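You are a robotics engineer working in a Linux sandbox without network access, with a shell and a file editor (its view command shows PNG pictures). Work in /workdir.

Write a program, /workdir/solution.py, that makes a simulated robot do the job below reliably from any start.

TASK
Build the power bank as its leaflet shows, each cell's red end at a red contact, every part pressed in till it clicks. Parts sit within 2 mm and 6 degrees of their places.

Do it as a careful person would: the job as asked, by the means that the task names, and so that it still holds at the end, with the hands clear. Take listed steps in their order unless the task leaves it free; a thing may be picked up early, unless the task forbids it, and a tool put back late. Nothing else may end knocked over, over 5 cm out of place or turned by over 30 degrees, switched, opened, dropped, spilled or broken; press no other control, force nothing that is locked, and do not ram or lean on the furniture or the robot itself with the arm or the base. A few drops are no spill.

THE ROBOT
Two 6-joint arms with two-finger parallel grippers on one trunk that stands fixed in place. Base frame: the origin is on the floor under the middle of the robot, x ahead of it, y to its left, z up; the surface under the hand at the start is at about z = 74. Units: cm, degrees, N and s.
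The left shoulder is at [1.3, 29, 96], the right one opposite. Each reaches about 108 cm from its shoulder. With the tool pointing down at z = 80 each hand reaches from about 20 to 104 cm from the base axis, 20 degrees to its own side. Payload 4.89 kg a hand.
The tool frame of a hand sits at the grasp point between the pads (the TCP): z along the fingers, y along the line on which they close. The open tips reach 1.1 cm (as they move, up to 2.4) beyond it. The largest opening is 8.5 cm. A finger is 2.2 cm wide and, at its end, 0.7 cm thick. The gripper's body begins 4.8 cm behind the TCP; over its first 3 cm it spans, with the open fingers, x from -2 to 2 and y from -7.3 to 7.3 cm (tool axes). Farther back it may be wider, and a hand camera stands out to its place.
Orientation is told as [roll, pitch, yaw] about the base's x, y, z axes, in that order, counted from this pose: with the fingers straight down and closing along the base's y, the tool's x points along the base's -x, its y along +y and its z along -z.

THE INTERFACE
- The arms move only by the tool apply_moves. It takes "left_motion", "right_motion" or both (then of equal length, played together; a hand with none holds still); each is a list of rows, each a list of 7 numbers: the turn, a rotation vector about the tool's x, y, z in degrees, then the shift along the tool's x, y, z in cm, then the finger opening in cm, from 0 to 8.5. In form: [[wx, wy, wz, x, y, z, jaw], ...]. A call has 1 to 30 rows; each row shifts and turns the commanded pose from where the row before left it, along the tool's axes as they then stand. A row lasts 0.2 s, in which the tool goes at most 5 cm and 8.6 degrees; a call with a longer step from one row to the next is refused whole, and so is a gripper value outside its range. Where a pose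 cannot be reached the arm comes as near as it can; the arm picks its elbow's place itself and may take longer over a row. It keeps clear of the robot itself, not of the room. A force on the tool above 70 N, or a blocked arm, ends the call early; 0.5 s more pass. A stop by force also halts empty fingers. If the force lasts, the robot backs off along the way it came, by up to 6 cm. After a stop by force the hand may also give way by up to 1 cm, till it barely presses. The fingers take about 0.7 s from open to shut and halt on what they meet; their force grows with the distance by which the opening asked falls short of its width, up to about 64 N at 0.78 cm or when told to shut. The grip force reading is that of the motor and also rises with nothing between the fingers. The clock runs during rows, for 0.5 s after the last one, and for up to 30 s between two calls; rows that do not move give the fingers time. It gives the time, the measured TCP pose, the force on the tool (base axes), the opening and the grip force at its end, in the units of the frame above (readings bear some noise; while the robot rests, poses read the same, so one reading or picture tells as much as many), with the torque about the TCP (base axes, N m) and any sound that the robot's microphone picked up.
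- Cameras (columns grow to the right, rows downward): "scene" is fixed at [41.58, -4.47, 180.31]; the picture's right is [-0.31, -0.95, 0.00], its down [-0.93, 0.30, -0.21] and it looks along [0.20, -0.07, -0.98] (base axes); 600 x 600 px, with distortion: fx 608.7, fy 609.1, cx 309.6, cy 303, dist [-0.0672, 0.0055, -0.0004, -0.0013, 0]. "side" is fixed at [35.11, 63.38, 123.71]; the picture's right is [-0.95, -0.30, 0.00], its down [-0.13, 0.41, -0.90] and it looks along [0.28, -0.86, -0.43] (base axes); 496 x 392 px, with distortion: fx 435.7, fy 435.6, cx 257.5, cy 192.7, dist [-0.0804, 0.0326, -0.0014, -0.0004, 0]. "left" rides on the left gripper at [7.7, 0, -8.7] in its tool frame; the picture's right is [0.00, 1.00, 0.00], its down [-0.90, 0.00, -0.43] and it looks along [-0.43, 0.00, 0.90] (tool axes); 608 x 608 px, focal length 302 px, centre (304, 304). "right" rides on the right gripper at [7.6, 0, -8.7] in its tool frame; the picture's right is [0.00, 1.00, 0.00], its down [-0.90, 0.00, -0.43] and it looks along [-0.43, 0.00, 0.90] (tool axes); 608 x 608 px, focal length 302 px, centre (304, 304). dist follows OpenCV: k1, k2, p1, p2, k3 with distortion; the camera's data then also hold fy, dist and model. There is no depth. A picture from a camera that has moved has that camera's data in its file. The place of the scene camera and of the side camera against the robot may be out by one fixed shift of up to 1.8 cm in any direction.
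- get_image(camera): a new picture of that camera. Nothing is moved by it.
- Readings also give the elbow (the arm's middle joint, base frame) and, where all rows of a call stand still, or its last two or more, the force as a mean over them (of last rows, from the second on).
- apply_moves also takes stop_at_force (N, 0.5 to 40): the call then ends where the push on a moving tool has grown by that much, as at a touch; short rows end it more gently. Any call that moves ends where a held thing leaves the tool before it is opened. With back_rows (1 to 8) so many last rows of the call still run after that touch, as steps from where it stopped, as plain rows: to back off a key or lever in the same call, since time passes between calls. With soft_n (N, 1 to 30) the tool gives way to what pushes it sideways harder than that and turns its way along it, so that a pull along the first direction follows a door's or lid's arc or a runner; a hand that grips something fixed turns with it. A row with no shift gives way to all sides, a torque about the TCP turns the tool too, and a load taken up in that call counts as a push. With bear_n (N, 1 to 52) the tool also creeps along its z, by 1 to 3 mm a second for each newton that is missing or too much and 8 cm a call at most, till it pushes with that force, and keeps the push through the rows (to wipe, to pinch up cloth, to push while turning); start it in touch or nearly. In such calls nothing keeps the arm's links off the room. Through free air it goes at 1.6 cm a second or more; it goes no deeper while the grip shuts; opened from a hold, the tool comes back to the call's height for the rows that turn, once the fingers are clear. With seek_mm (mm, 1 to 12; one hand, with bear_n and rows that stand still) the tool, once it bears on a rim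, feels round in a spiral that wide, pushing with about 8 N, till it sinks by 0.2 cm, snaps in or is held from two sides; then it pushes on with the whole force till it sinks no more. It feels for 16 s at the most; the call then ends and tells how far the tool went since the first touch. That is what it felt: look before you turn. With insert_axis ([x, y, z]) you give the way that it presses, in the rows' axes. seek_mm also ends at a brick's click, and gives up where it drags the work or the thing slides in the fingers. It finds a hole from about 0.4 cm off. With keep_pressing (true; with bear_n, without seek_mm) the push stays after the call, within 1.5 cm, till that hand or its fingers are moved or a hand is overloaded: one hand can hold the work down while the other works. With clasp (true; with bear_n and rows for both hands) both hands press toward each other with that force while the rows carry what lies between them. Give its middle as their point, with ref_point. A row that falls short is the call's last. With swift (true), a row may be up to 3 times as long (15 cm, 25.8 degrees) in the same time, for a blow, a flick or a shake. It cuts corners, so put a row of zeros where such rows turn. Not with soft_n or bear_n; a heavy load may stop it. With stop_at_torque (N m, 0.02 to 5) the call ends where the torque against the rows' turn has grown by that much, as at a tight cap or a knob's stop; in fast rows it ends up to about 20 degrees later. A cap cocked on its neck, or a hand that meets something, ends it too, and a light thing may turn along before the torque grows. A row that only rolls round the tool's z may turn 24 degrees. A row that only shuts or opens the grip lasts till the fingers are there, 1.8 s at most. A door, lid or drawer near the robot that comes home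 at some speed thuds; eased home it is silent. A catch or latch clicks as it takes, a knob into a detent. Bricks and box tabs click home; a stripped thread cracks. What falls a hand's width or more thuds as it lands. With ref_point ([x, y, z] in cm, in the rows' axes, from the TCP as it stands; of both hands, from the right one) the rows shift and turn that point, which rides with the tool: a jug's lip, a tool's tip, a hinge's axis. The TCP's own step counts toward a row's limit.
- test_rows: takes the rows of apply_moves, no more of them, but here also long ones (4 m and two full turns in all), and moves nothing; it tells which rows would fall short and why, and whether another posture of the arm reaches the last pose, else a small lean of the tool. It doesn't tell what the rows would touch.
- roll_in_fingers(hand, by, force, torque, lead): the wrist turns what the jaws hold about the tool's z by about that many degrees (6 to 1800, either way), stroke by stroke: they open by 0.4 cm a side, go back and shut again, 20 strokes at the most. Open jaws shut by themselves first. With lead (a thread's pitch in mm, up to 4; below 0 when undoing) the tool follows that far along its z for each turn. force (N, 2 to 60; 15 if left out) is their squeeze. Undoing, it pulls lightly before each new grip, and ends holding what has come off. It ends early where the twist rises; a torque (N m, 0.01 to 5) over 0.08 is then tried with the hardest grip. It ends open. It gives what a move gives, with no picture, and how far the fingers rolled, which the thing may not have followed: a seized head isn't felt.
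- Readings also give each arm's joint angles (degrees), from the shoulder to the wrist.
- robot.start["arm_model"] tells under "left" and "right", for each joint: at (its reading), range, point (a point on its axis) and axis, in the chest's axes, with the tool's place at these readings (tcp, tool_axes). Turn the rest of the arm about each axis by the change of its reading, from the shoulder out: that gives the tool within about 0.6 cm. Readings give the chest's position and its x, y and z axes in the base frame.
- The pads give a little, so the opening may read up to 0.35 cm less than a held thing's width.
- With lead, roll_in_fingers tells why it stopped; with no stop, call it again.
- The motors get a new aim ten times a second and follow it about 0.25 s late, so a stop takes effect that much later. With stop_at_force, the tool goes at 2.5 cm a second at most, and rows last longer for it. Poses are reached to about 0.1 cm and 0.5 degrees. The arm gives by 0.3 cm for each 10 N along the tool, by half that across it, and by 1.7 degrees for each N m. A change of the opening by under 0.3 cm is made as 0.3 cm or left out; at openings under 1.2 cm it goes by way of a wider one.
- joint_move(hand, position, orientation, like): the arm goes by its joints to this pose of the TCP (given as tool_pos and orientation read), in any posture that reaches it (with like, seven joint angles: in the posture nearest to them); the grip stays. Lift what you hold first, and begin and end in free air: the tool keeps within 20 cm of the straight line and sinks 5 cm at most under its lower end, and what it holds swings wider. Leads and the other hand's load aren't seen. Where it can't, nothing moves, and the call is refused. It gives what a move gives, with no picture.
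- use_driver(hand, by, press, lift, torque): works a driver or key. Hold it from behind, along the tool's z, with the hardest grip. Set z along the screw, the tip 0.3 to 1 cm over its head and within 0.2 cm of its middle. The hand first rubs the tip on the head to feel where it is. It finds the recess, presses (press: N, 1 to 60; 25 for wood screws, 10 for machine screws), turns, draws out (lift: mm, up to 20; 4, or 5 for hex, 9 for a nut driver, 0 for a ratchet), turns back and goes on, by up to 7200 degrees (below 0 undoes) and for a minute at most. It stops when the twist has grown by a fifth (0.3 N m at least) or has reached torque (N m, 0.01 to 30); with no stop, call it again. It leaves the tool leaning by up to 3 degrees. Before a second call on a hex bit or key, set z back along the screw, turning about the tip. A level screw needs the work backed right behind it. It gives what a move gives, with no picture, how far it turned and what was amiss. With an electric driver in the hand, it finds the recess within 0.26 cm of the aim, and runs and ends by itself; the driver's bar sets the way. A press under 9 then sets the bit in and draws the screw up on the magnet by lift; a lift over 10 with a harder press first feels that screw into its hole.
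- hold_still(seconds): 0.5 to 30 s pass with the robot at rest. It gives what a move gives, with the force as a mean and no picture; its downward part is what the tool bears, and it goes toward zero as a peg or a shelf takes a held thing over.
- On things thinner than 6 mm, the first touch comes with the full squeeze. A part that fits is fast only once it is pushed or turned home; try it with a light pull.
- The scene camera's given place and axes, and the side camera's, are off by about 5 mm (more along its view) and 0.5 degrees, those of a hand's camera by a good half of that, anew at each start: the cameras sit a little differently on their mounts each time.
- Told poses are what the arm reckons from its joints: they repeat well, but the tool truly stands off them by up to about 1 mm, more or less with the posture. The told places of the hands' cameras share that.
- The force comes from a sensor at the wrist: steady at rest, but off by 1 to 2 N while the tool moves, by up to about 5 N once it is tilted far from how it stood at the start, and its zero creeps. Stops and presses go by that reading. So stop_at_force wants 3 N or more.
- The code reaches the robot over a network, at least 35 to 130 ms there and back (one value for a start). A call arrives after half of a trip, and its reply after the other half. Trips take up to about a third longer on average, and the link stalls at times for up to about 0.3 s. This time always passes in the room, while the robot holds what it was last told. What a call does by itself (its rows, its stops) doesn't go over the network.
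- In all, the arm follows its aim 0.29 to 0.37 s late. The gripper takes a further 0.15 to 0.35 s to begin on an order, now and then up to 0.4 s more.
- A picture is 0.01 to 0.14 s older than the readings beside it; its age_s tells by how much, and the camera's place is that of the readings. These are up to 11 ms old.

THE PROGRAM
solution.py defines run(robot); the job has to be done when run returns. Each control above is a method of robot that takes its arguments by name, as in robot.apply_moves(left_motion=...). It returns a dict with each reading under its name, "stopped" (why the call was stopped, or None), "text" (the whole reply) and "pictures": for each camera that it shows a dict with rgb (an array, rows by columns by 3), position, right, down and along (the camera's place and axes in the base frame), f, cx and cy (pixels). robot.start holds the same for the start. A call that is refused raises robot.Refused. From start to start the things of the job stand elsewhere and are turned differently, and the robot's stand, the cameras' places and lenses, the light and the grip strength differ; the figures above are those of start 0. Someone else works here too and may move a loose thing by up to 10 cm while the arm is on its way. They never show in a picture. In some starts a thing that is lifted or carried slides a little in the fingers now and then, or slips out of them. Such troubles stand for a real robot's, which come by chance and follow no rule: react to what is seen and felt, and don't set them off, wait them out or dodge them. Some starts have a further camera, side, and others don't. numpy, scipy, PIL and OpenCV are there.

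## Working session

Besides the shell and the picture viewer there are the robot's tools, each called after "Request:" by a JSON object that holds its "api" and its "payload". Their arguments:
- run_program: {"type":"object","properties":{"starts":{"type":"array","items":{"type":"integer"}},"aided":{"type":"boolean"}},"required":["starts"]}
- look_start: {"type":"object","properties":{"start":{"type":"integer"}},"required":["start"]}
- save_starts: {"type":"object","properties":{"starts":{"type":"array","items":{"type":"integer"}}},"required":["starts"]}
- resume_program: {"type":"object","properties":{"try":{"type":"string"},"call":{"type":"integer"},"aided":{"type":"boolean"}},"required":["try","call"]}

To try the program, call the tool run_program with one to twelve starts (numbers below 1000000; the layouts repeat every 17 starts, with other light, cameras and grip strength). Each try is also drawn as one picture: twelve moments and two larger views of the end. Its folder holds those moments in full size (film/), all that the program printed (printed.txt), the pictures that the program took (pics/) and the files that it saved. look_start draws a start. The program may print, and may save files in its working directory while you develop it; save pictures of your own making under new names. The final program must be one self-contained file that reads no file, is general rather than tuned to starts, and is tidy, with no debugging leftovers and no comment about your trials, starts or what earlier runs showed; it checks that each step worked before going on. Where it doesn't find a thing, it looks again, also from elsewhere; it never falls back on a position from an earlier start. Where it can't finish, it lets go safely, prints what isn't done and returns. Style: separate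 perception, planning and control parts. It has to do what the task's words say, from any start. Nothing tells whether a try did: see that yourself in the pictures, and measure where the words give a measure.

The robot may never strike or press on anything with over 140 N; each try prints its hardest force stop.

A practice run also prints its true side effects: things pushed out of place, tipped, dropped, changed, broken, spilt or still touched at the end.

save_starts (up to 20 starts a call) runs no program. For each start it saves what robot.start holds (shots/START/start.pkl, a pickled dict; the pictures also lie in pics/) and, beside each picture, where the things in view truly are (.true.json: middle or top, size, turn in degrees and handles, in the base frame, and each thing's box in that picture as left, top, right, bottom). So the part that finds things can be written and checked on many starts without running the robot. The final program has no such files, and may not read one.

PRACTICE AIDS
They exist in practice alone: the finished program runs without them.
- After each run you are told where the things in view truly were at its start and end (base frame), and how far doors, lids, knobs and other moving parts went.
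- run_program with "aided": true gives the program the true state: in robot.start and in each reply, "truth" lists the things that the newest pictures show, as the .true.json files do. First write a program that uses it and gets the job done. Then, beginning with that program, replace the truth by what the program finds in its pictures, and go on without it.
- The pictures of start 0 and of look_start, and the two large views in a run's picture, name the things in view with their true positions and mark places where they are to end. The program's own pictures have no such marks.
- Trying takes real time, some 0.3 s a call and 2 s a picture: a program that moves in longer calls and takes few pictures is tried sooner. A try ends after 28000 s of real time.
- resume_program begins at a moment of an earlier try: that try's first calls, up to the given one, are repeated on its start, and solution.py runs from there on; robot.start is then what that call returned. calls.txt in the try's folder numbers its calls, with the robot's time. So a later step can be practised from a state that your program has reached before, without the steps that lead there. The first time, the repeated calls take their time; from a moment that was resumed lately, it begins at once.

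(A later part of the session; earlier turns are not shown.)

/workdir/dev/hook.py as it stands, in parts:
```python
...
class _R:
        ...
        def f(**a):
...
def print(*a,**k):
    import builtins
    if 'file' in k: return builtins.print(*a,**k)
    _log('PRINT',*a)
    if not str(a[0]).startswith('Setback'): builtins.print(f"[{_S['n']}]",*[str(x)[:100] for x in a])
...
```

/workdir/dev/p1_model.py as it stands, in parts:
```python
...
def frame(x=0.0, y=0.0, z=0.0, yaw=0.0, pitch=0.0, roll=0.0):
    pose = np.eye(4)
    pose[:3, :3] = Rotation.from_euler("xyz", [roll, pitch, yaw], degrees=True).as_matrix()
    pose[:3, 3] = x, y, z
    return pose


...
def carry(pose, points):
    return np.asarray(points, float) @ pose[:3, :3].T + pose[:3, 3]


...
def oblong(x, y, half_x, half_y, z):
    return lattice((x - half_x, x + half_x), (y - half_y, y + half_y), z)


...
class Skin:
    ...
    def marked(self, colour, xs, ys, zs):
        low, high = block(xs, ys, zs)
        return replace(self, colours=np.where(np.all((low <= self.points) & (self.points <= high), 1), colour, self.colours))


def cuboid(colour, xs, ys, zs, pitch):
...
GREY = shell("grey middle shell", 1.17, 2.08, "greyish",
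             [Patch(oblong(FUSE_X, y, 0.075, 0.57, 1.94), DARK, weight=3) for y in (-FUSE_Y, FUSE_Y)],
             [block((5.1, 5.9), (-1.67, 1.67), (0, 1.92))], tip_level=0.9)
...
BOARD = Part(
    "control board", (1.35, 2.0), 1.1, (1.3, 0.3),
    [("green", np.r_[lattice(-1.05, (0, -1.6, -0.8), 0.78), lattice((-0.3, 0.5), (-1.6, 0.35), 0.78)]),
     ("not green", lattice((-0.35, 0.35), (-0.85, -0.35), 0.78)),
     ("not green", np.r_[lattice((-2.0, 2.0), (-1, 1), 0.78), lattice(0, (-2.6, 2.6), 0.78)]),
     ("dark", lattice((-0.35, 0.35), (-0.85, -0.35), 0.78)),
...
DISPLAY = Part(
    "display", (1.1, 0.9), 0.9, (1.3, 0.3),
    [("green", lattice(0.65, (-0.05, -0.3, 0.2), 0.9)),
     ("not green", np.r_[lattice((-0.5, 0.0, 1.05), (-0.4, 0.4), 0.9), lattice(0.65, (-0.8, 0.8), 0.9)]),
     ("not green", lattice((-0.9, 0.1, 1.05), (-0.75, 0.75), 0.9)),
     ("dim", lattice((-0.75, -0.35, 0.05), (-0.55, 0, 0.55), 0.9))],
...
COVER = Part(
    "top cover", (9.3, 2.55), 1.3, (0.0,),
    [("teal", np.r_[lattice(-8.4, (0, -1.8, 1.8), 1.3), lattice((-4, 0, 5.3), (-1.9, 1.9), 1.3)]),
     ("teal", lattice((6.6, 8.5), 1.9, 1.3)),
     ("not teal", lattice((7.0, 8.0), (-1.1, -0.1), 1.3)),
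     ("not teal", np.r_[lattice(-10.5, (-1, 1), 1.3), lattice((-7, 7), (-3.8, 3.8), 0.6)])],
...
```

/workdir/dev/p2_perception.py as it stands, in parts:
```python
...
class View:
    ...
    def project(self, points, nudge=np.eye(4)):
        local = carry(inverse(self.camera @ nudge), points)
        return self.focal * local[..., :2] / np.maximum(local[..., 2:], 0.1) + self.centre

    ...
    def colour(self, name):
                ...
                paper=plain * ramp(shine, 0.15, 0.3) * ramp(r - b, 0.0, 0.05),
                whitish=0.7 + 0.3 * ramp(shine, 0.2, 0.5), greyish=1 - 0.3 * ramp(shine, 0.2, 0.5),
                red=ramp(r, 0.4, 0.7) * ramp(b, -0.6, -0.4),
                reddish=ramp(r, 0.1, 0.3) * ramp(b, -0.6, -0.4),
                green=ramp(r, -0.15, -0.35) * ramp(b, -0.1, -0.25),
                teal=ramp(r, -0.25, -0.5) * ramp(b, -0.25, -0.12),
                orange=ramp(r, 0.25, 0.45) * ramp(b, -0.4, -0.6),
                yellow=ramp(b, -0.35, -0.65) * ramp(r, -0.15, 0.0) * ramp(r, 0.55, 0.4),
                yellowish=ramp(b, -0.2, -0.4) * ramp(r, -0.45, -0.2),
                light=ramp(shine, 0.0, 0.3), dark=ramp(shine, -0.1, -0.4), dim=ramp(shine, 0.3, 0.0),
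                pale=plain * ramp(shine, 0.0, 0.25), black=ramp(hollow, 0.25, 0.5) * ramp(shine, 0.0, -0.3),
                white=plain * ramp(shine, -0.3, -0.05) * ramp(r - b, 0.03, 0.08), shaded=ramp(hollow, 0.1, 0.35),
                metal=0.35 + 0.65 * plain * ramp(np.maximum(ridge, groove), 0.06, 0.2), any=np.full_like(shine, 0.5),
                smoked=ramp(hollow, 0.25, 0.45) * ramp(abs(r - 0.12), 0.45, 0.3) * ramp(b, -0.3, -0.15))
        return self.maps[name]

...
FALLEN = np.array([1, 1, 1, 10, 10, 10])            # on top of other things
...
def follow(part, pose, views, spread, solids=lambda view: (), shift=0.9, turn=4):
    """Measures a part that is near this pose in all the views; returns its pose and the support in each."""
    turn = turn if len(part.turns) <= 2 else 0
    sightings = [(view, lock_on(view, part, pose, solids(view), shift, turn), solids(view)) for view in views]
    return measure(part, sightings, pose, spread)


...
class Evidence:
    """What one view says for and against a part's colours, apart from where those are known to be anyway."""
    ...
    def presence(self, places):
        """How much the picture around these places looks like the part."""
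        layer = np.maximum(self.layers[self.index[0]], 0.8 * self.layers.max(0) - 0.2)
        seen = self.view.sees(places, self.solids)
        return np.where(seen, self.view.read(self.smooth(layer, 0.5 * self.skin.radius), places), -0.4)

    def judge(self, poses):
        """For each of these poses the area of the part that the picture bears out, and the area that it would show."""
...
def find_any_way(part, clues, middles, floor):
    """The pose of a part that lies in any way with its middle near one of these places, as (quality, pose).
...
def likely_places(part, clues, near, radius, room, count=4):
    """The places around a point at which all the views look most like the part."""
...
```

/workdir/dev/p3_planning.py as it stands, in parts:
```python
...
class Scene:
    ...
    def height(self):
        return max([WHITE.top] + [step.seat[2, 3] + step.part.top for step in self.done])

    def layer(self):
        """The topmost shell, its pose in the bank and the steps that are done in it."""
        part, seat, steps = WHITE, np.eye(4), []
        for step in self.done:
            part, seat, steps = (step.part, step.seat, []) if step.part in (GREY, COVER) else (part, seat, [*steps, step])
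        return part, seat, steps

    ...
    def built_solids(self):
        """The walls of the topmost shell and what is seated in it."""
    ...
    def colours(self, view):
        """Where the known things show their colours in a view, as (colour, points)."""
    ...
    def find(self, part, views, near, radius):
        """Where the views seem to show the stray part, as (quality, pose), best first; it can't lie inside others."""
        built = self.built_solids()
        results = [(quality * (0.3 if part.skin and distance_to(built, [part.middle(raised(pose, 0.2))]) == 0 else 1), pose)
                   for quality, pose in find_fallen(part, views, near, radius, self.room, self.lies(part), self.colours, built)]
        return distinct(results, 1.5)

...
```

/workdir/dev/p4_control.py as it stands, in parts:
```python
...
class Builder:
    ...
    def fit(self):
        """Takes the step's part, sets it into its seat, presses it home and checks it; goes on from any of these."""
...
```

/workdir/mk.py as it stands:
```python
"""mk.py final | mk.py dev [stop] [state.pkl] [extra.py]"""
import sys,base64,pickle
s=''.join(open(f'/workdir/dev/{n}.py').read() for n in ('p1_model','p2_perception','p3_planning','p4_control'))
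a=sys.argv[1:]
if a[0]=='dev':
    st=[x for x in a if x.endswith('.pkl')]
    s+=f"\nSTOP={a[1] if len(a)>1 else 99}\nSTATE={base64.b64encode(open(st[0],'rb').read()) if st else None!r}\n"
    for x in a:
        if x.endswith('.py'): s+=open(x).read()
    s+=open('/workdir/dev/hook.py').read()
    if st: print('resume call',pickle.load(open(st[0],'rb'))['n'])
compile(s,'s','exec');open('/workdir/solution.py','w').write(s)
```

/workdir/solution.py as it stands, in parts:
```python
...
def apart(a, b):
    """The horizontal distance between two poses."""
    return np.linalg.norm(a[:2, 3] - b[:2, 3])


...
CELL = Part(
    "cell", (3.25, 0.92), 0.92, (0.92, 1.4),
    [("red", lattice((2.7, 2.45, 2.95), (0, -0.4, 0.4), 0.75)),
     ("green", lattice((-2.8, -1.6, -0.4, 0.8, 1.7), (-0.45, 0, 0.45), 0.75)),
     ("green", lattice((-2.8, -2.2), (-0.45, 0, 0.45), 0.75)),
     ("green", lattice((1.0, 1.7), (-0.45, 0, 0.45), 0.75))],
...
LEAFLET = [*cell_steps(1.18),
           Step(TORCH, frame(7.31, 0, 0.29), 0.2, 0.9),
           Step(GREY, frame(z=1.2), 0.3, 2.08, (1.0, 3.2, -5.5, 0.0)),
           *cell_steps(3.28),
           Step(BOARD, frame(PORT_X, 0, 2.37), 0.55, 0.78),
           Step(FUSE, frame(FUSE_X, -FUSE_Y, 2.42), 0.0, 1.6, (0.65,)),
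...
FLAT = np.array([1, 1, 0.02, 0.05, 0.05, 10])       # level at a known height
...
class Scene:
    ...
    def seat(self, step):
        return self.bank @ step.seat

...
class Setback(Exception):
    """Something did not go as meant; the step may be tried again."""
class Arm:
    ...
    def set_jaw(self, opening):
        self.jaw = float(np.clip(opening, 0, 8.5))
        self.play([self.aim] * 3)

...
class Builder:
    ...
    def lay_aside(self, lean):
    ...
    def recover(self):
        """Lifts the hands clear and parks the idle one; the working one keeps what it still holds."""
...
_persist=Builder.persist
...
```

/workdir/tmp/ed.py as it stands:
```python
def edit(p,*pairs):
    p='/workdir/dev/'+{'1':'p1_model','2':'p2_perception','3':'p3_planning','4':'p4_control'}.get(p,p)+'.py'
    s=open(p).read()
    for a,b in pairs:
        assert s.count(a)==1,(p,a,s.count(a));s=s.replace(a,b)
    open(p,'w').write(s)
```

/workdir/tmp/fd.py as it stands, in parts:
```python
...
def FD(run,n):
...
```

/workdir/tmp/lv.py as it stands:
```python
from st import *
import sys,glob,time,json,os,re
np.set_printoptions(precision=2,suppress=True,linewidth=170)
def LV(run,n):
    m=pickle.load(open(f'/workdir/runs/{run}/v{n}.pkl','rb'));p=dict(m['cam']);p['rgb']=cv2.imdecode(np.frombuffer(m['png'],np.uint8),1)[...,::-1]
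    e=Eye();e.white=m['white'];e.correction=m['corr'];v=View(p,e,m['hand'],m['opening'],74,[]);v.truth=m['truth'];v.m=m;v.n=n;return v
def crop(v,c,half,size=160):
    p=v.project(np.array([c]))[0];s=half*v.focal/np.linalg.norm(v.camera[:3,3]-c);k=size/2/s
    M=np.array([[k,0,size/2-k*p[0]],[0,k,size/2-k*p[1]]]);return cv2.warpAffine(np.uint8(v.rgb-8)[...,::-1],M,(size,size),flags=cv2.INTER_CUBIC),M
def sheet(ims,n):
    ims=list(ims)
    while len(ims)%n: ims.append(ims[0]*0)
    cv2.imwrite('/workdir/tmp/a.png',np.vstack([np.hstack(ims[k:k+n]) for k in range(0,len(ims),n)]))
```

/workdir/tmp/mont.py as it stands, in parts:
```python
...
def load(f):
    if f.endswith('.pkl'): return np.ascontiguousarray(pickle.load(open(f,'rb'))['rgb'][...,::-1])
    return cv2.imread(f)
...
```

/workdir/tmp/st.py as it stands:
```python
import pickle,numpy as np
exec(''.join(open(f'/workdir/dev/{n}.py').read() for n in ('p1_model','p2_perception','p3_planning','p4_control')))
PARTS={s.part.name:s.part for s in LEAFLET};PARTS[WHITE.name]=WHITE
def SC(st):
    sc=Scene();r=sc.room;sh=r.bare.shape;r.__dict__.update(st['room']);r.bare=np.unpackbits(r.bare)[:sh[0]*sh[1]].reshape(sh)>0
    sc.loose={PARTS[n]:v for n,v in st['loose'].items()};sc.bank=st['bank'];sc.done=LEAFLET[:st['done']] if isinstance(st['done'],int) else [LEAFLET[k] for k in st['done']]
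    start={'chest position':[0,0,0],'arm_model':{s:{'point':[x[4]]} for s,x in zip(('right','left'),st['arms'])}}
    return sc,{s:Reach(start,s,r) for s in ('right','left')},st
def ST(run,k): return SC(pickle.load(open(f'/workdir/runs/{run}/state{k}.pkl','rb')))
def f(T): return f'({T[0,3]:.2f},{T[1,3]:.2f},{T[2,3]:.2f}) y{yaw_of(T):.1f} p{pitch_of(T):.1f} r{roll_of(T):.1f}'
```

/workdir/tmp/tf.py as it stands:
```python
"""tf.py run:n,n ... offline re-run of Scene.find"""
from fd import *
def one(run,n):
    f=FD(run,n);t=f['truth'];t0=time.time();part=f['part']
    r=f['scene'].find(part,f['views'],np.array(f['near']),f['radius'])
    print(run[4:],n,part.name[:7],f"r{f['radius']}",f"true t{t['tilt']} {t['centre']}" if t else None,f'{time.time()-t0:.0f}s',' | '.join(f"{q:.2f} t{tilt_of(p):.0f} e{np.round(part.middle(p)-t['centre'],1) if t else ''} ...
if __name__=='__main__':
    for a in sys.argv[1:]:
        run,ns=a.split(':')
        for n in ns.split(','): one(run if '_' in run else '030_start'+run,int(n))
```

View /workdir/tmp/a.png

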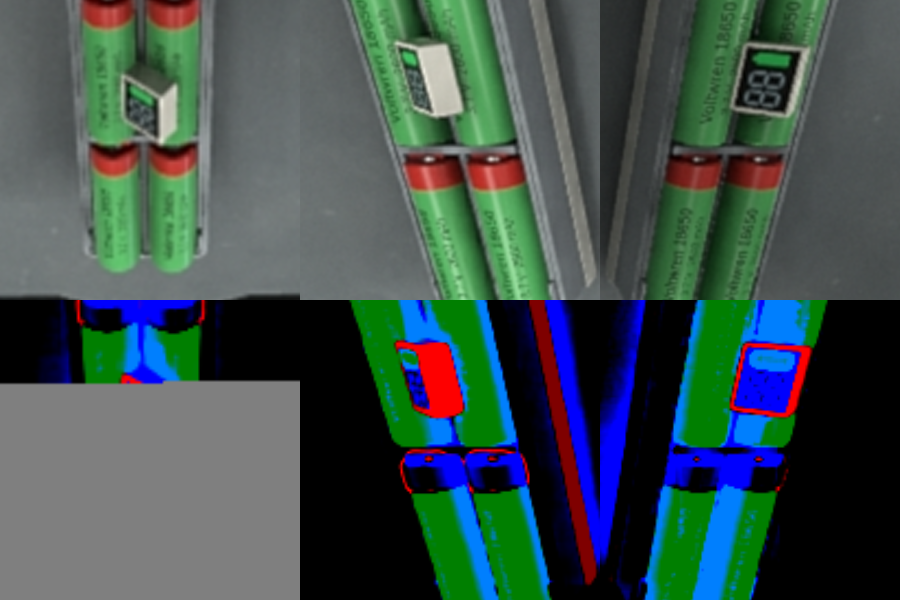

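```bash
cd /workdir/tmp && python3 - <<'E'
from ed import edit
edit('3',('''        if self.layer()[0] is COVER:
''','''        if self.layer()[0] is GREY:
            known += [("black", carry(self.bank, oblong(0, 0, *GREY.half, (2.4, self.height()))))]
        if self.layer()[0] is COVER:
'''))
edit('2',('''            pose, support = follow(part, rough, views, FALLEN, lambda view: solids, 0.4)
''','''            fits = [follow(part, rough @ frame(yaw=turn), views, FALLEN, lambda view: solids, 0.4)
                    for turn in ((0, 180) if len(part.turns) == 1 else (0,))]
            pose, support = max(fits, key=lambda fit: np.mean(fit[1]))
'''))
E
python3 tf.py 26:1971,1988,2005,2022,2039,2045 ; cat t3.py | head -30
```

```text
start26 1971 display r12 true t39 [45.8, -18.0, 78.3] 9s 0.18 t60 e[-0.2  0.2 -0.1]
start26 1988 display r12 true t39 [45.8, -18.0, 78.3] 9s 0.14 t62 e[-0.2  0.2 -0.1]
start26 2005 display r12 true t39 [45.8, -18.0, 78.3] 9s 0.12 t62 e[-0.3  0.1 -0.1]
start26 2022 display r12 true t39 [45.8, -18.0, 78.3] 9s 0.19 t62 e[-0.3  0.1 -0.1]
start26 2039 display r12 true t39 [45.8, -18.0, 78.3] 9s 0.16 t56 e[-0.1  0.1 -0.1]
start26 2045 display r2 true t39 [45.8, -18.0, 78.3] 4s 
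from fd import *
import st
G=st.__dict__
cases=[]
for d in sorted(glob.glob('/workdir/runs/030_*')+glob.glob('/workdir/runs/025_*')):
    cnt=Counter()
    for n in sorted(int(re.search(r'find(\d+)',x)[1]) for x in glob.glob(d+'/find*.pkl')):
        f=pickle.load(open(f'{d}/find{n}.pkl','rb'));k=len(f['state']['done'])
        if f['radius']==2 and PARTS[f['part']].skin and cnt[k]<3: cnt[k]+=1;cases.append((d[14:],n))
print(len(cases))
for run,n in cases:
    f=FD(run,n);t=f['truth'];sc=f['scene'];views=f['views'];part=f['part']
    if part in (CELL,PANE): continue
    clues=[Evidence(v,part,sc.colours(v),sc.built_solids()) for v in views]
    place=likely_places(part,clues,np.array(f['near']),2,sc.room,1)[0]
    q,rough=find_any_way(part,clues,[place],73.95)
    e=lambda p:np.linalg.norm(part.middle(p)-t['centre'])
    out=f"{run[-2:]} {n} {part.name[:6]} true {t['tilt']} q{q:.2f} rough {tilt_of(rough):.0f} e{e(rough):.2f}"
    for sp in (FALLEN/3,FALLEN,FALLEN*3):
        pose,sup=follow(part,rough,views,sp,lambda v:sc.built_solids(),0.4)
        out+=f" | {tilt_of(pose):.0f} e{e(pose):.2f} s{min(sup):.2f}"
    print(out,flush=True)
```

```bash
cd /workdir/tmp && python3 - <<'E'
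from ed import edit
edit('1',('''    skin=cuboid("white", (-1.1, 1.1), (-0.9, 0.9), (0, 0.9), 0.28).marked("black", (-1, 1), (-0.8, 0.8), (0.89, 1))
    .marked("green", (0.47, 0.84), (-0.5, 0.4), (0.89, 1)).marked("any", (-0.8, 0.3), (-0.55, 0.55), (0.89, 1)),
''','''    skin=sum((cuboid("white", xs, ys, (0.89, 0.9), 0.4) for side in (-1, 1)
              for xs, ys in (((-1.1, 1.1), (0.79 * side, 0.9 * side)), ((0.99 * side, 1.1 * side), (-0.8, 0.8)))),
             cuboid("white", (-1.1, 1.1), (-0.9, 0.9), (0, 0.9), 0.28).marked("black", (-1, 1), (-0.8, 0.8), (0.89, 1))
             .marked("green", (0.47, 0.84), (-0.5, 0.4), (0.89, 1)).marked("any", (-0.8, 0.3), (-0.55, 0.55), (0.89, 1))),
'''))
E
python3 tf.py 26:1971,1988,2005,2022,2039
cat > t7.py <<'E'
from fd import *
fd=FD('030_start26',1988);sc=fd['scene'];t=fd['truth'];ims=[]
clues=[Evidence(v,DISPLAY,sc.colours(v),sc.built_solids()) for v in fd['views']]
print(likely_places(DISPLAY,clues,np.array(fd['near']),12,sc.room,4),t['centre'])
q,p=find_any_way(DISPLAY,clues,[np.array(t['centre'])],73.95);print(q,f(p),[c.judge(p[None]) for c in clues])
for r in (-39,39):
    p0=frame(*t['centre'],t['yaw'],0,r)@frame(z=-0.45);p2,s=follow(DISPLAY,p0,fd['views'][1:],FALLEN);print(r,f(p2),s,[c.judge(p2[None]) for c in clues])
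E
python3 t7.py
```

```text
start26 1971 display r12 true t39 [45.8, -18.0, 78.3] 10s 0.17 t58 e[-0.2  0.1 -0.2]
start26 1988 display r12 true t39 [45.8, -18.0, 78.3] 10s 0.11 t49 e[-0.1  0.   0. ]
start26 2005 display r12 true t39 [45.8, -18.0, 78.3] 10s 0.13 t46 e[-0.1  0.   0. ]
start26 2022 display r12 true t39 [45.8, -18.0, 78.3] 10s 0.14 t63 e[-0.2  0.1 -0.2]
start26 2039 display r12 true t39 [45.8, -18.0, 78.3] 10s 0.16 t63 e[-0.2  0.1 -0.3]
[[ 46.11 -18.08  77.5 ]
 [ 44.91 -18.38  79.1 ]
 [ 45.81 -27.38  75.5 ]
 [ 44.31 -27.38  74.3 ]] [45.8, -18.0, 78.3]
0.13432133 (45.21,-17.92,77.91) y-89.8 p0.2 r-55.9 [(array([-0.92], dtype=float32), array([3.68], dtype=float32)), (array([1.87], dtype=float32), array([2.45], dtype=float32)), (array([0.43], dtype=float32), array([4.15], dtype=float32))]
-39 (45.47,-18.00,77.99) y-90.1 p-0.4 r-38.9 [0.8558869649257694, 0.895898879345808] [(array([-0.86], dtype=float32), array([3.9], dtype=float32)), (array([1.31], dtype=float32), array([3.28], dtype=float32)), (array([0.26], dtype=float32), array([3.88], dtype=float32))]
39 (45.94,-17.94,77.81) y-92.0 p1.8 r32.4 [0.4093397872840277, 0.6050226700386304] [(array([-0.87], dtype=float32), array([4.], dtype=float32)), (array([-2.23], dtype=float32), array([3.62], dtype=float32)), (array([-1.62], dtype=float32), array([3.57], dtype=float32))]
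```

```bash
cd /workdir/tmp && python3 - <<'E'
from ed import edit
edit('2',('''            results.append((quality, pose if min(support) > 0.55 else rough))
''','''            results.append((1.5 * quality, pose) if np.median(support) > 0.6 else (quality, rough))
'''))
E
python3 ev2.py 031_start34 0 9999 40 | tail -1; cat > t8.py <<'E'
from fd import *
ims=[]
ns=sorted(int(re.search(r'find(\d+)',x)[1]) for x in glob.glob('/workdir/runs/031_start34/find*.pkl'))
ns=[n for n in ns if (lambda f:f['part']=='control board' and f['radius']==2)(pickle.load(open(f'/workdir/runs/031_start34/find{n}.pkl','rb')))];print(ns)
for n in ns[:5:2]:
    fd=FD('031_start34',n);t=fd['truth'];print(n,t['centre'],t['yaw'],t['tilt'],t.get('size'))
    for v in fd['views']: ims.append(crop(v,np.array(t['centre']),3,300)[0])
sheet(ims,3)
E
python3 t8.py
```

```text
 10 control board [425--1]: 433:INJ 446:F- 456:survey F- F0.4(71.9,-19.2,76.2)t82/87e0.6 478:aside60 479:SLIP F- 501:survey F- F0.3(68.5,-12.3,75.1)t153/174e0.7 523:aside60 524:SLIP F0.3(68.7,-11.7,74.7)t175/174e0.5 550:aside65 F0.4(52.6,-9.6,74.7)t174/174e0.3 578:aside65 F0.4(52.4,-9.8,74.6)t174/174e0.4 605:aside65 F0.4(53.,-10.1,74.8)t176/174e0.4 633:aside65 F0.4(52.7,-9.7,74.8)t177/174e0.4 659:aside65 F0.2(52.6,-9.4,75.5)t139/174e1.2 688:survey F- F- F- F- F- F- F- F- F- F- F- 747:"no control board is to be had" F- 768:survey F- ...+120
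[474, 519, 542, 570, 597, 625, 651, 678]
474 [72.0, -19.0, 75.7] 2.0 87 [2.7, 4.0, 1.1]
542 [68.4, -12.0, 74.4] 41.0 174 [2.7, 4.0, 1.1]
597 [52.6, -9.6, 74.4] -135.0 174 [2.7, 4.0, 1.1]
```

View /workdir/tmp/a.png

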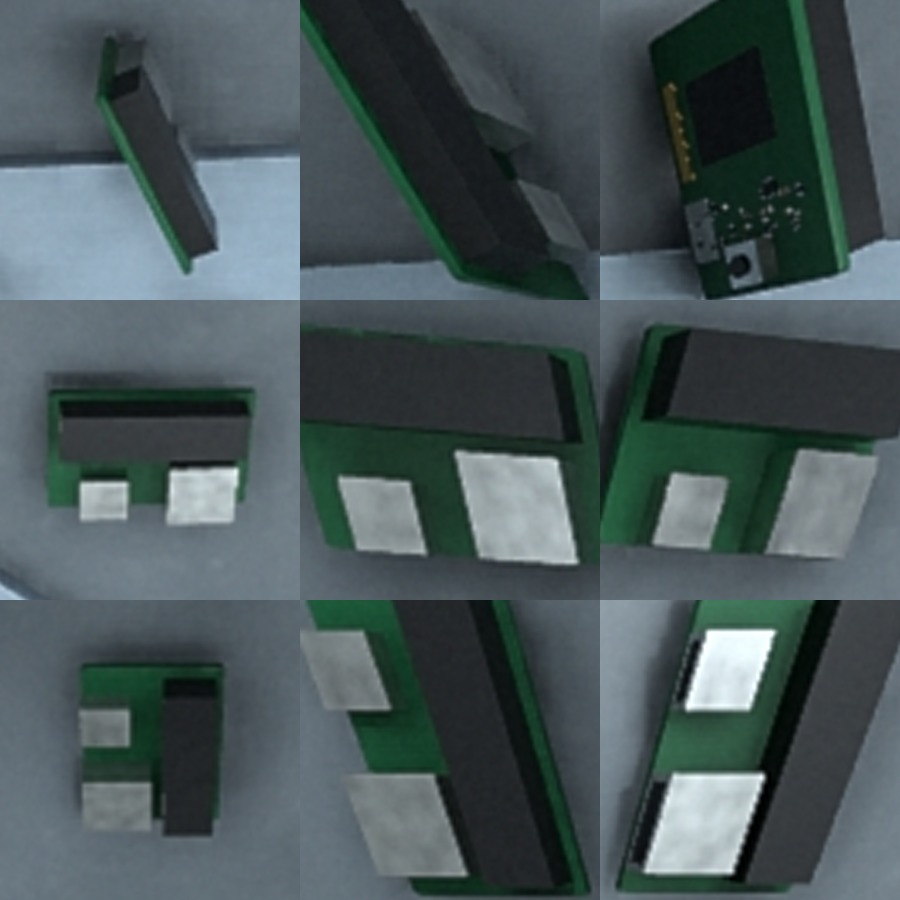

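```bash
cd /workdir/tmp && python3 - <<'E'
from ed import edit
edit('1',('''          .marked("any", (-1.3, -0.6), (-1.9, 1.9), (0, 0.66)).marked("not green", (0.1, 1.3), (-1.7, -0.4), (0, 0.66))
          .marked("not green", (0.6, 1.3), (0.5, 1.4), (0, 0.66))
          + cuboid("any", (-1.3, 1.3), (-1.8, 1.8), (0, 0.65), 1.0)),
''','''          .marked("any", (-1.3, -0.1), (-1.9, 1.9), (0, 0.66)).marked("any", (-0.1, 1.3), (-1.8, -0.3), (0, 0.66))
          .marked("not green", (0.6, 1.3), (0.5, 1.4), (0, 0.66))
          + cuboid("dark", (-1.25, -0.35), (-1.75, 1.75), (0, 0.65), 0.4).marked("any", (-1.24, 0), (-2, 2), (0.01, 1))
          + cuboid("not green", (0.1, 1.35), (-1.7, -0.45), (0.05, 0.65), 0.4).marked("any", (0, 2), (-2, 0), (0.06, 1))),
'''))
E
grep -H "FIND control" ../runs/031_start34/log.txt | sed -E 's/.*log.txt:\[([0-9]+)\].*/\1/' | tr '\n' ','; echo; python3 tf.py 031_start34:446,462,468,474,491,513,519,536,542,564,570,597,651,672,678
```

```text
446,462,468,474,491,507,513,519,536,542,564,570,591,597,619,625,645,651,672,678,694,700,706,710,714,718,724,730,736,743,747,758,774,780,785,789,795,801,807,811,815,821,827,834,865,871,877,881,887,893,900,906,912,916,920,924,953,957,963,969,973,979,983,989,995,1002,1008,1014,1045,1051,1057,1061,1067,1073,1080,1086,1092,1096,1100,1104,1133,1137,1143,1149,1153,1159,1163,1169,1175,1182,1188,1194,1225,1231,1237,1241,1247,1253,1260,1266,1272,1276,1280,1284,1313,1317,1323,1329,1333,1339,1343,1349,1355,1362,1368,1374,1405,1411,1417,1421,1427,1433,1440,1446,1452,1456,1460,1464,
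start34 446 control r12 true t87 [72.0, -19.0, 75.7] 8s 
start34 462 control r12 true t87 [72.0, -19.0, 75.7] 8s 
start34 468 control r12 true t87 [72.0, -19.0, 75.7] 8s 0.73 t88 e[-0.   0.1 -0.1] | 0.24 t119 e[ 1.3 -1.4  3.9]
start34 474 control r2 true t87 [72.0, -19.0, 75.7] 4s 0.70 t85 e[ 0.1  0.1 -0.1]
start34 491 control r12 true t174 [68.4, -12.6, 74.4] 8s 
start34 513 control r12 true t174 [68.4, -12.6, 74.4] 8s 0.22 t77 e[ 0.7 -1.   1.6]
start34 519 control r2 true t174 [68.4, -12.6, 74.4] 4s 0.85 t170 e[ 0.  -0.   0.2]
start34 536 control r12 true t174 [68.4, -12.0, 74.4] 9s 0.76 t168 e[-0.1 -0.1  0.4] | 0.15 t123 e[-1.8  2.2  5.4]
start34 542 control r2 true t174 [68.4, -12.0, 74.4] 4s 0.78 t176 e[0.1 0.  0.3]
start34 564 control r12 true t174 [52.6, -9.6, 74.4] 8s 0.80 t177 e[-0.  -0.1  0.2]
start34 570 control r2 true t174 [52.6, -9.6, 74.4] 4s 0.82 t174 e[-0.  -0.1  0.1]
start34 597 control r2 true t174 [52.6, -9.6, 74.4] 4s 0.84 t173 e[-0.  -0.   0.1]
start34 651 control r2 true t174 [52.7, -9.7, 74.4] 4s 0.80 t175 e[-0.  -0.   0.3]
start34 672 control r12 true t174 [52.6, -9.8, 74.4] 8s 0.36 t171 e[-0.1 -0.1  0.2] | 0.26 t122 e[1.  0.8 2. ]
start34 678 control r2 true t174 [52.6, -9.8, 74.4] 4s 0.38 t159 e[0.1 0.  0.3] | 0.27 t122 e[1.1 1.2 2.6]
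```

```bash
cd /workdir/tmp && cat > t7.py <<'E'
from fd import *
ims=[]
for n in (446,491,678):
    fd=FD('031_start34',n);sc=fd['scene'];t=fd['truth'];part=BOARD
    clues=[Evidence(v,part,sc.colours(v),sc.built_solids()) for v in fd['views']];c=np.array(t['centre'])
    print(n,np.round(fd['near'],1),c,[round(float(k.presence(c[None])[0]),2) for k in clues]);print(likely_places(part,clues,np.array(fd['near']),fd['radius'],sc.room,4).tolist())
    q,p=find_any_way(part,clues,[c],73.95);print(q,f(p),[np.round(k.judge(p[None]),1).ravel().tolist() for k in clues])
    for v,ev in zip(fd['views'],clues):
        im,M=crop(v,c,5,200);names=np.unique(part.skin.colours).tolist()
        lay=np.dstack([ev.layers[names.index(k)] for k in ('dark','green','yellowish')])
        ims+=[im,cv2.warpAffine(np.uint8(127+127*lay),M,(200,200))]
sheet(ims,6)
E
python3 t7.py | sed -E 's/([0-9]\.[0-9])[0-9]+/\1/g'
```

```text
446 [ 67.4 -17.7  75. ] [ 72.  -19.   75.7] [0.6, 0.6, 0.6]
[[67.4, -17.7, 79.5], [67.4, -17.7, 75.1], [68.9, -18.0, 77.5], [67.7, -19.2, 77.1]]
0.5 (71.6,-18.4,75.5) y-3.2 p83.4 r63.2 [[3.7, 7.0], [2.5, 4.0], [2.2, 3.5]]
491 [ 63.3 -15.7  75. ] [ 68.4 -12.6  74.4] [0.6, 0.6, 0.6]
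[[63.2, -15.6, 80.3], [63.2, -15.6, 75.9], [64.7, -15.3, 78.3], [63.5, -14.1, 77.9]]
0.7 (68.2,-12.6,75.1) y51.0 p1.8 r173.6 [[6.0, 8.0], [6.0, 7.8], [5.5, 7.8]]
678 [53.2 -9.  76.1] [52.6 -9.8 74.4] [0.7, 0.7, 0.5]
[[52.9, -8.9, 74.3], [54.1, -8.0, 76.7], [52.0, -10.4, 74.3], [54.4, -9.8, 74.3]]
0.4 (52.6,-10.0,75.0) y132.4 p-8.3 r175.7 [[4.0, 5.9], [5.5, 6.5], [-0.8, 7.6]]
```

View /workdir/tmp/a.png

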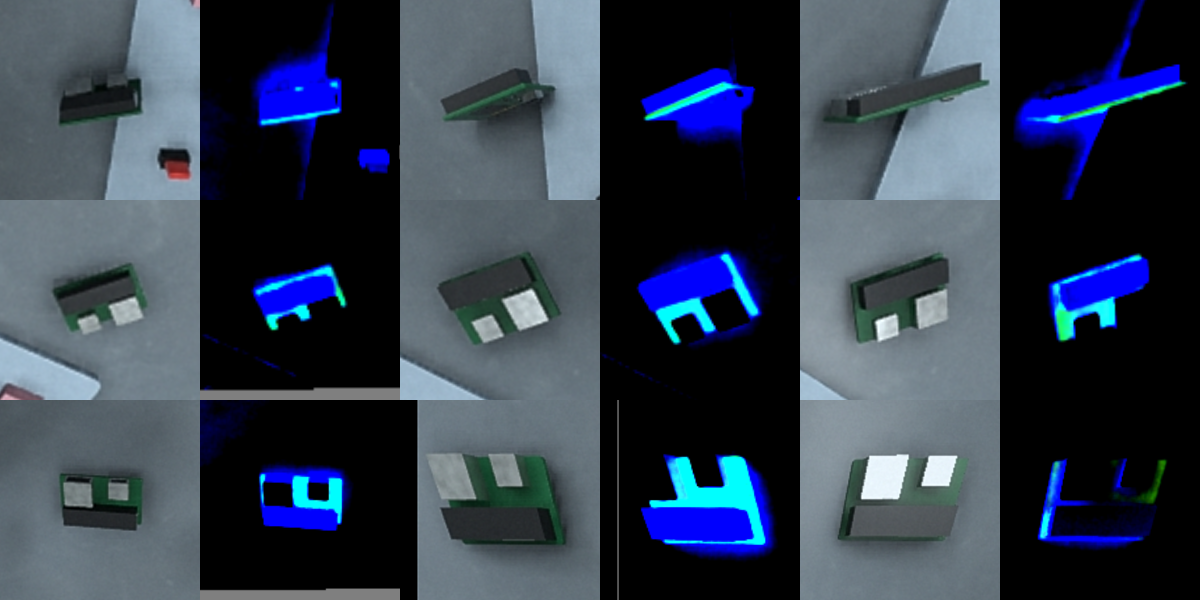

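```bash
cd /workdir/tmp && python3 - <<'E'
from ed import edit
edit('2',('''        self.blurred = self.layers

''','''        self.blurred = self.layers
        self.telling = [not name.startswith("not ") for name in names]

'''),('0.8 * self.layers.max(0) - 0.2)','0.8 * self.layers[self.telling].max(0) - 0.2)'))
E
python3 tf.py 031_start34:446,462,491,513,672,678,694,700
```

```text
start34 446 control r12 true t87 [72.0, -19.0, 75.7] 9s 0.55 t95 e[-0.1  0.3 -0.1]
start34 462 control r12 true t87 [72.0, -19.0, 75.7] 9s 0.24 t141 e[-0.8 -0.2 -0.6]
start34 491 control r12 true t174 [68.4, -12.6, 74.4] 9s 0.75 t177 e[-0.1 -0.1  0.3]
start34 513 control r12 true t174 [68.4, -12.6, 74.4] 9s 0.15 t75 e[ 1.1 -0.5  1.7]
start34 672 control r12 true t174 [52.6, -9.8, 74.4] 9s 0.43 t171 e[ 0.  -0.1  0. ] | 0.26 t125 e[1.  0.6 1.7]
start34 678 control r2 true t174 [52.6, -9.8, 74.4] 4s 0.40 t171 e[ 0.1 -0.1  0.2]
start34 694 control r12 true t174 [52.6, -9.8, 74.4] 9s 0.39 t126 e[0.8 0.4 2. ] | 0.36 t128 e[2.  1.2 6. ]
start34 700 control r12 true t174 [52.6, -9.8, 74.4] 8s 
```

```bash
cd /workdir/tmp && cat > t7.py <<'E'
from fd import *
fd=FD('031_start34',678);pose=fd['scene'].find(BOARD,fd['views'],np.array(fd['near']),2)[0][1]
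for v in fd['views']:
    for p in ((0.2,0.1,0.65),(0.8,0.0,0.65),(-0.8,0,0)):
        x,y=np.rint(v.project(carry(pose,[p]))[0]).astype(int);s=v.image[y,x];print(v.rgb[y,x],v.eye.white,'r %.2f b %.2f sh %.2f'%(np.log(s[0]/s[1]),np.log(s[2]/s[1]),np.log(s.mean())))
E
python3 t7.py
```

```text
[26. 65. 45.] [ 98. 110. 117.] r -0.80 b -0.43 sh -0.88
[26. 65. 45.] [ 98. 110. 117.] r -0.80 b -0.43 sh -0.88
[39. 44. 47.] [ 98. 110. 117.] r -0.01 b 0.00 sh -0.92
[29. 73. 50.] [ 98. 110. 117.] r -0.81 b -0.44 sh -0.77
[28. 75. 50.] [ 98. 110. 117.] r -0.87 b -0.47 sh -0.77
[44. 47. 50.] [ 98. 110. 117.] r 0.05 b 0.00 sh -0.83
[ 89. 114. 105.] [ 98. 110. 117.] r -0.13 b -0.14 sh -0.05
[ 95. 123. 112.] [ 98. 110. 117.] r -0.14 b -0.16 sh 0.01
[90. 96. 99.] [ 98. 110. 117.] r 0.05 b -0.03 sh -0.13
```

```bash
cd /workdir/tmp && python3 - <<'E'
from ed import edit
edit('4',('''or self.opening < min(0.2, width - 0.25):
''','''or self.opening < min(0.2, width - 0.25):
            self.set_jaw(max(width, self.opening) + 0.5)
'''),
('''            pose, _ = follow(part, scene.seat(step), [view], FLAT, shift=0.4)
            if apart(pose, scene.seat(step)) > 0.2:
''','''            pose, (support,) = follow(part, scene.seat(step), [view], FLAT, shift=0.3)
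            if support > 0.6 and apart(pose, scene.seat(step)) > 0.2:
'''))
edit('hook',('''            if _S['n']>globals().get('CAP',1150)+_S.get('n0',0): raise _Cap()
''','''            if _S['n']>globals().get('CAP',1150)+_S.get('n0',0): raise _Cap()
            if _S.get('until') and _S['n']>_S['until']: _S['until']=0;raise _Skip()
'''),
('class _Cap(Exception): pass\n','class _Cap(Exception): pass\nclass _Skip(Exception): pass\n'),
('''    return _persist(b,action,*a)
''','''    if not globals().get('SKIP') or not isinstance(k,int): return _persist(b,action,*a)
    _S['until']=_S['n']+SKIP
    try: _persist(b,action,*a);_S['until']=0
    except (_Skip,Setback) as e:
        _S['until']=0;_S['drop']=None;print('FAILED',k,b.step.part.name,e)
        if b.step.part.is_shell and k<10: raise Setback('dev')
        for arm in b.arms: arm.aim=arm.pose
        b.recover()
        if b.arm.load: b.lay_aside(0)
        if b.step.part.is_shell: raise Setback('dev')
        if b.step not in b.scene.done: b.scene.done.append(b.step)
        b.scene.stray=None
'''))
E
cat > ../dev/i2.py <<'E'

CAP=2300
FORCE=0.2
SKIP=330
def INJECT(k):
    if not isinstance(k,int): return 0
    r=np.random.default_rng(int(abs(_S['b'].scene.bank[0,3])*1e5)+k).random()
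    return 0 if LEAFLET[k].part is CELL else int(r<0.5) if k<6 else 1+int(r<0.35)
E
cd .. && python3 mk.py dev 99 dev/i2.py && python3 -m pyflakes solution.py 2>&1 | head
```

```text
python3.13: No module named pyflakes
```

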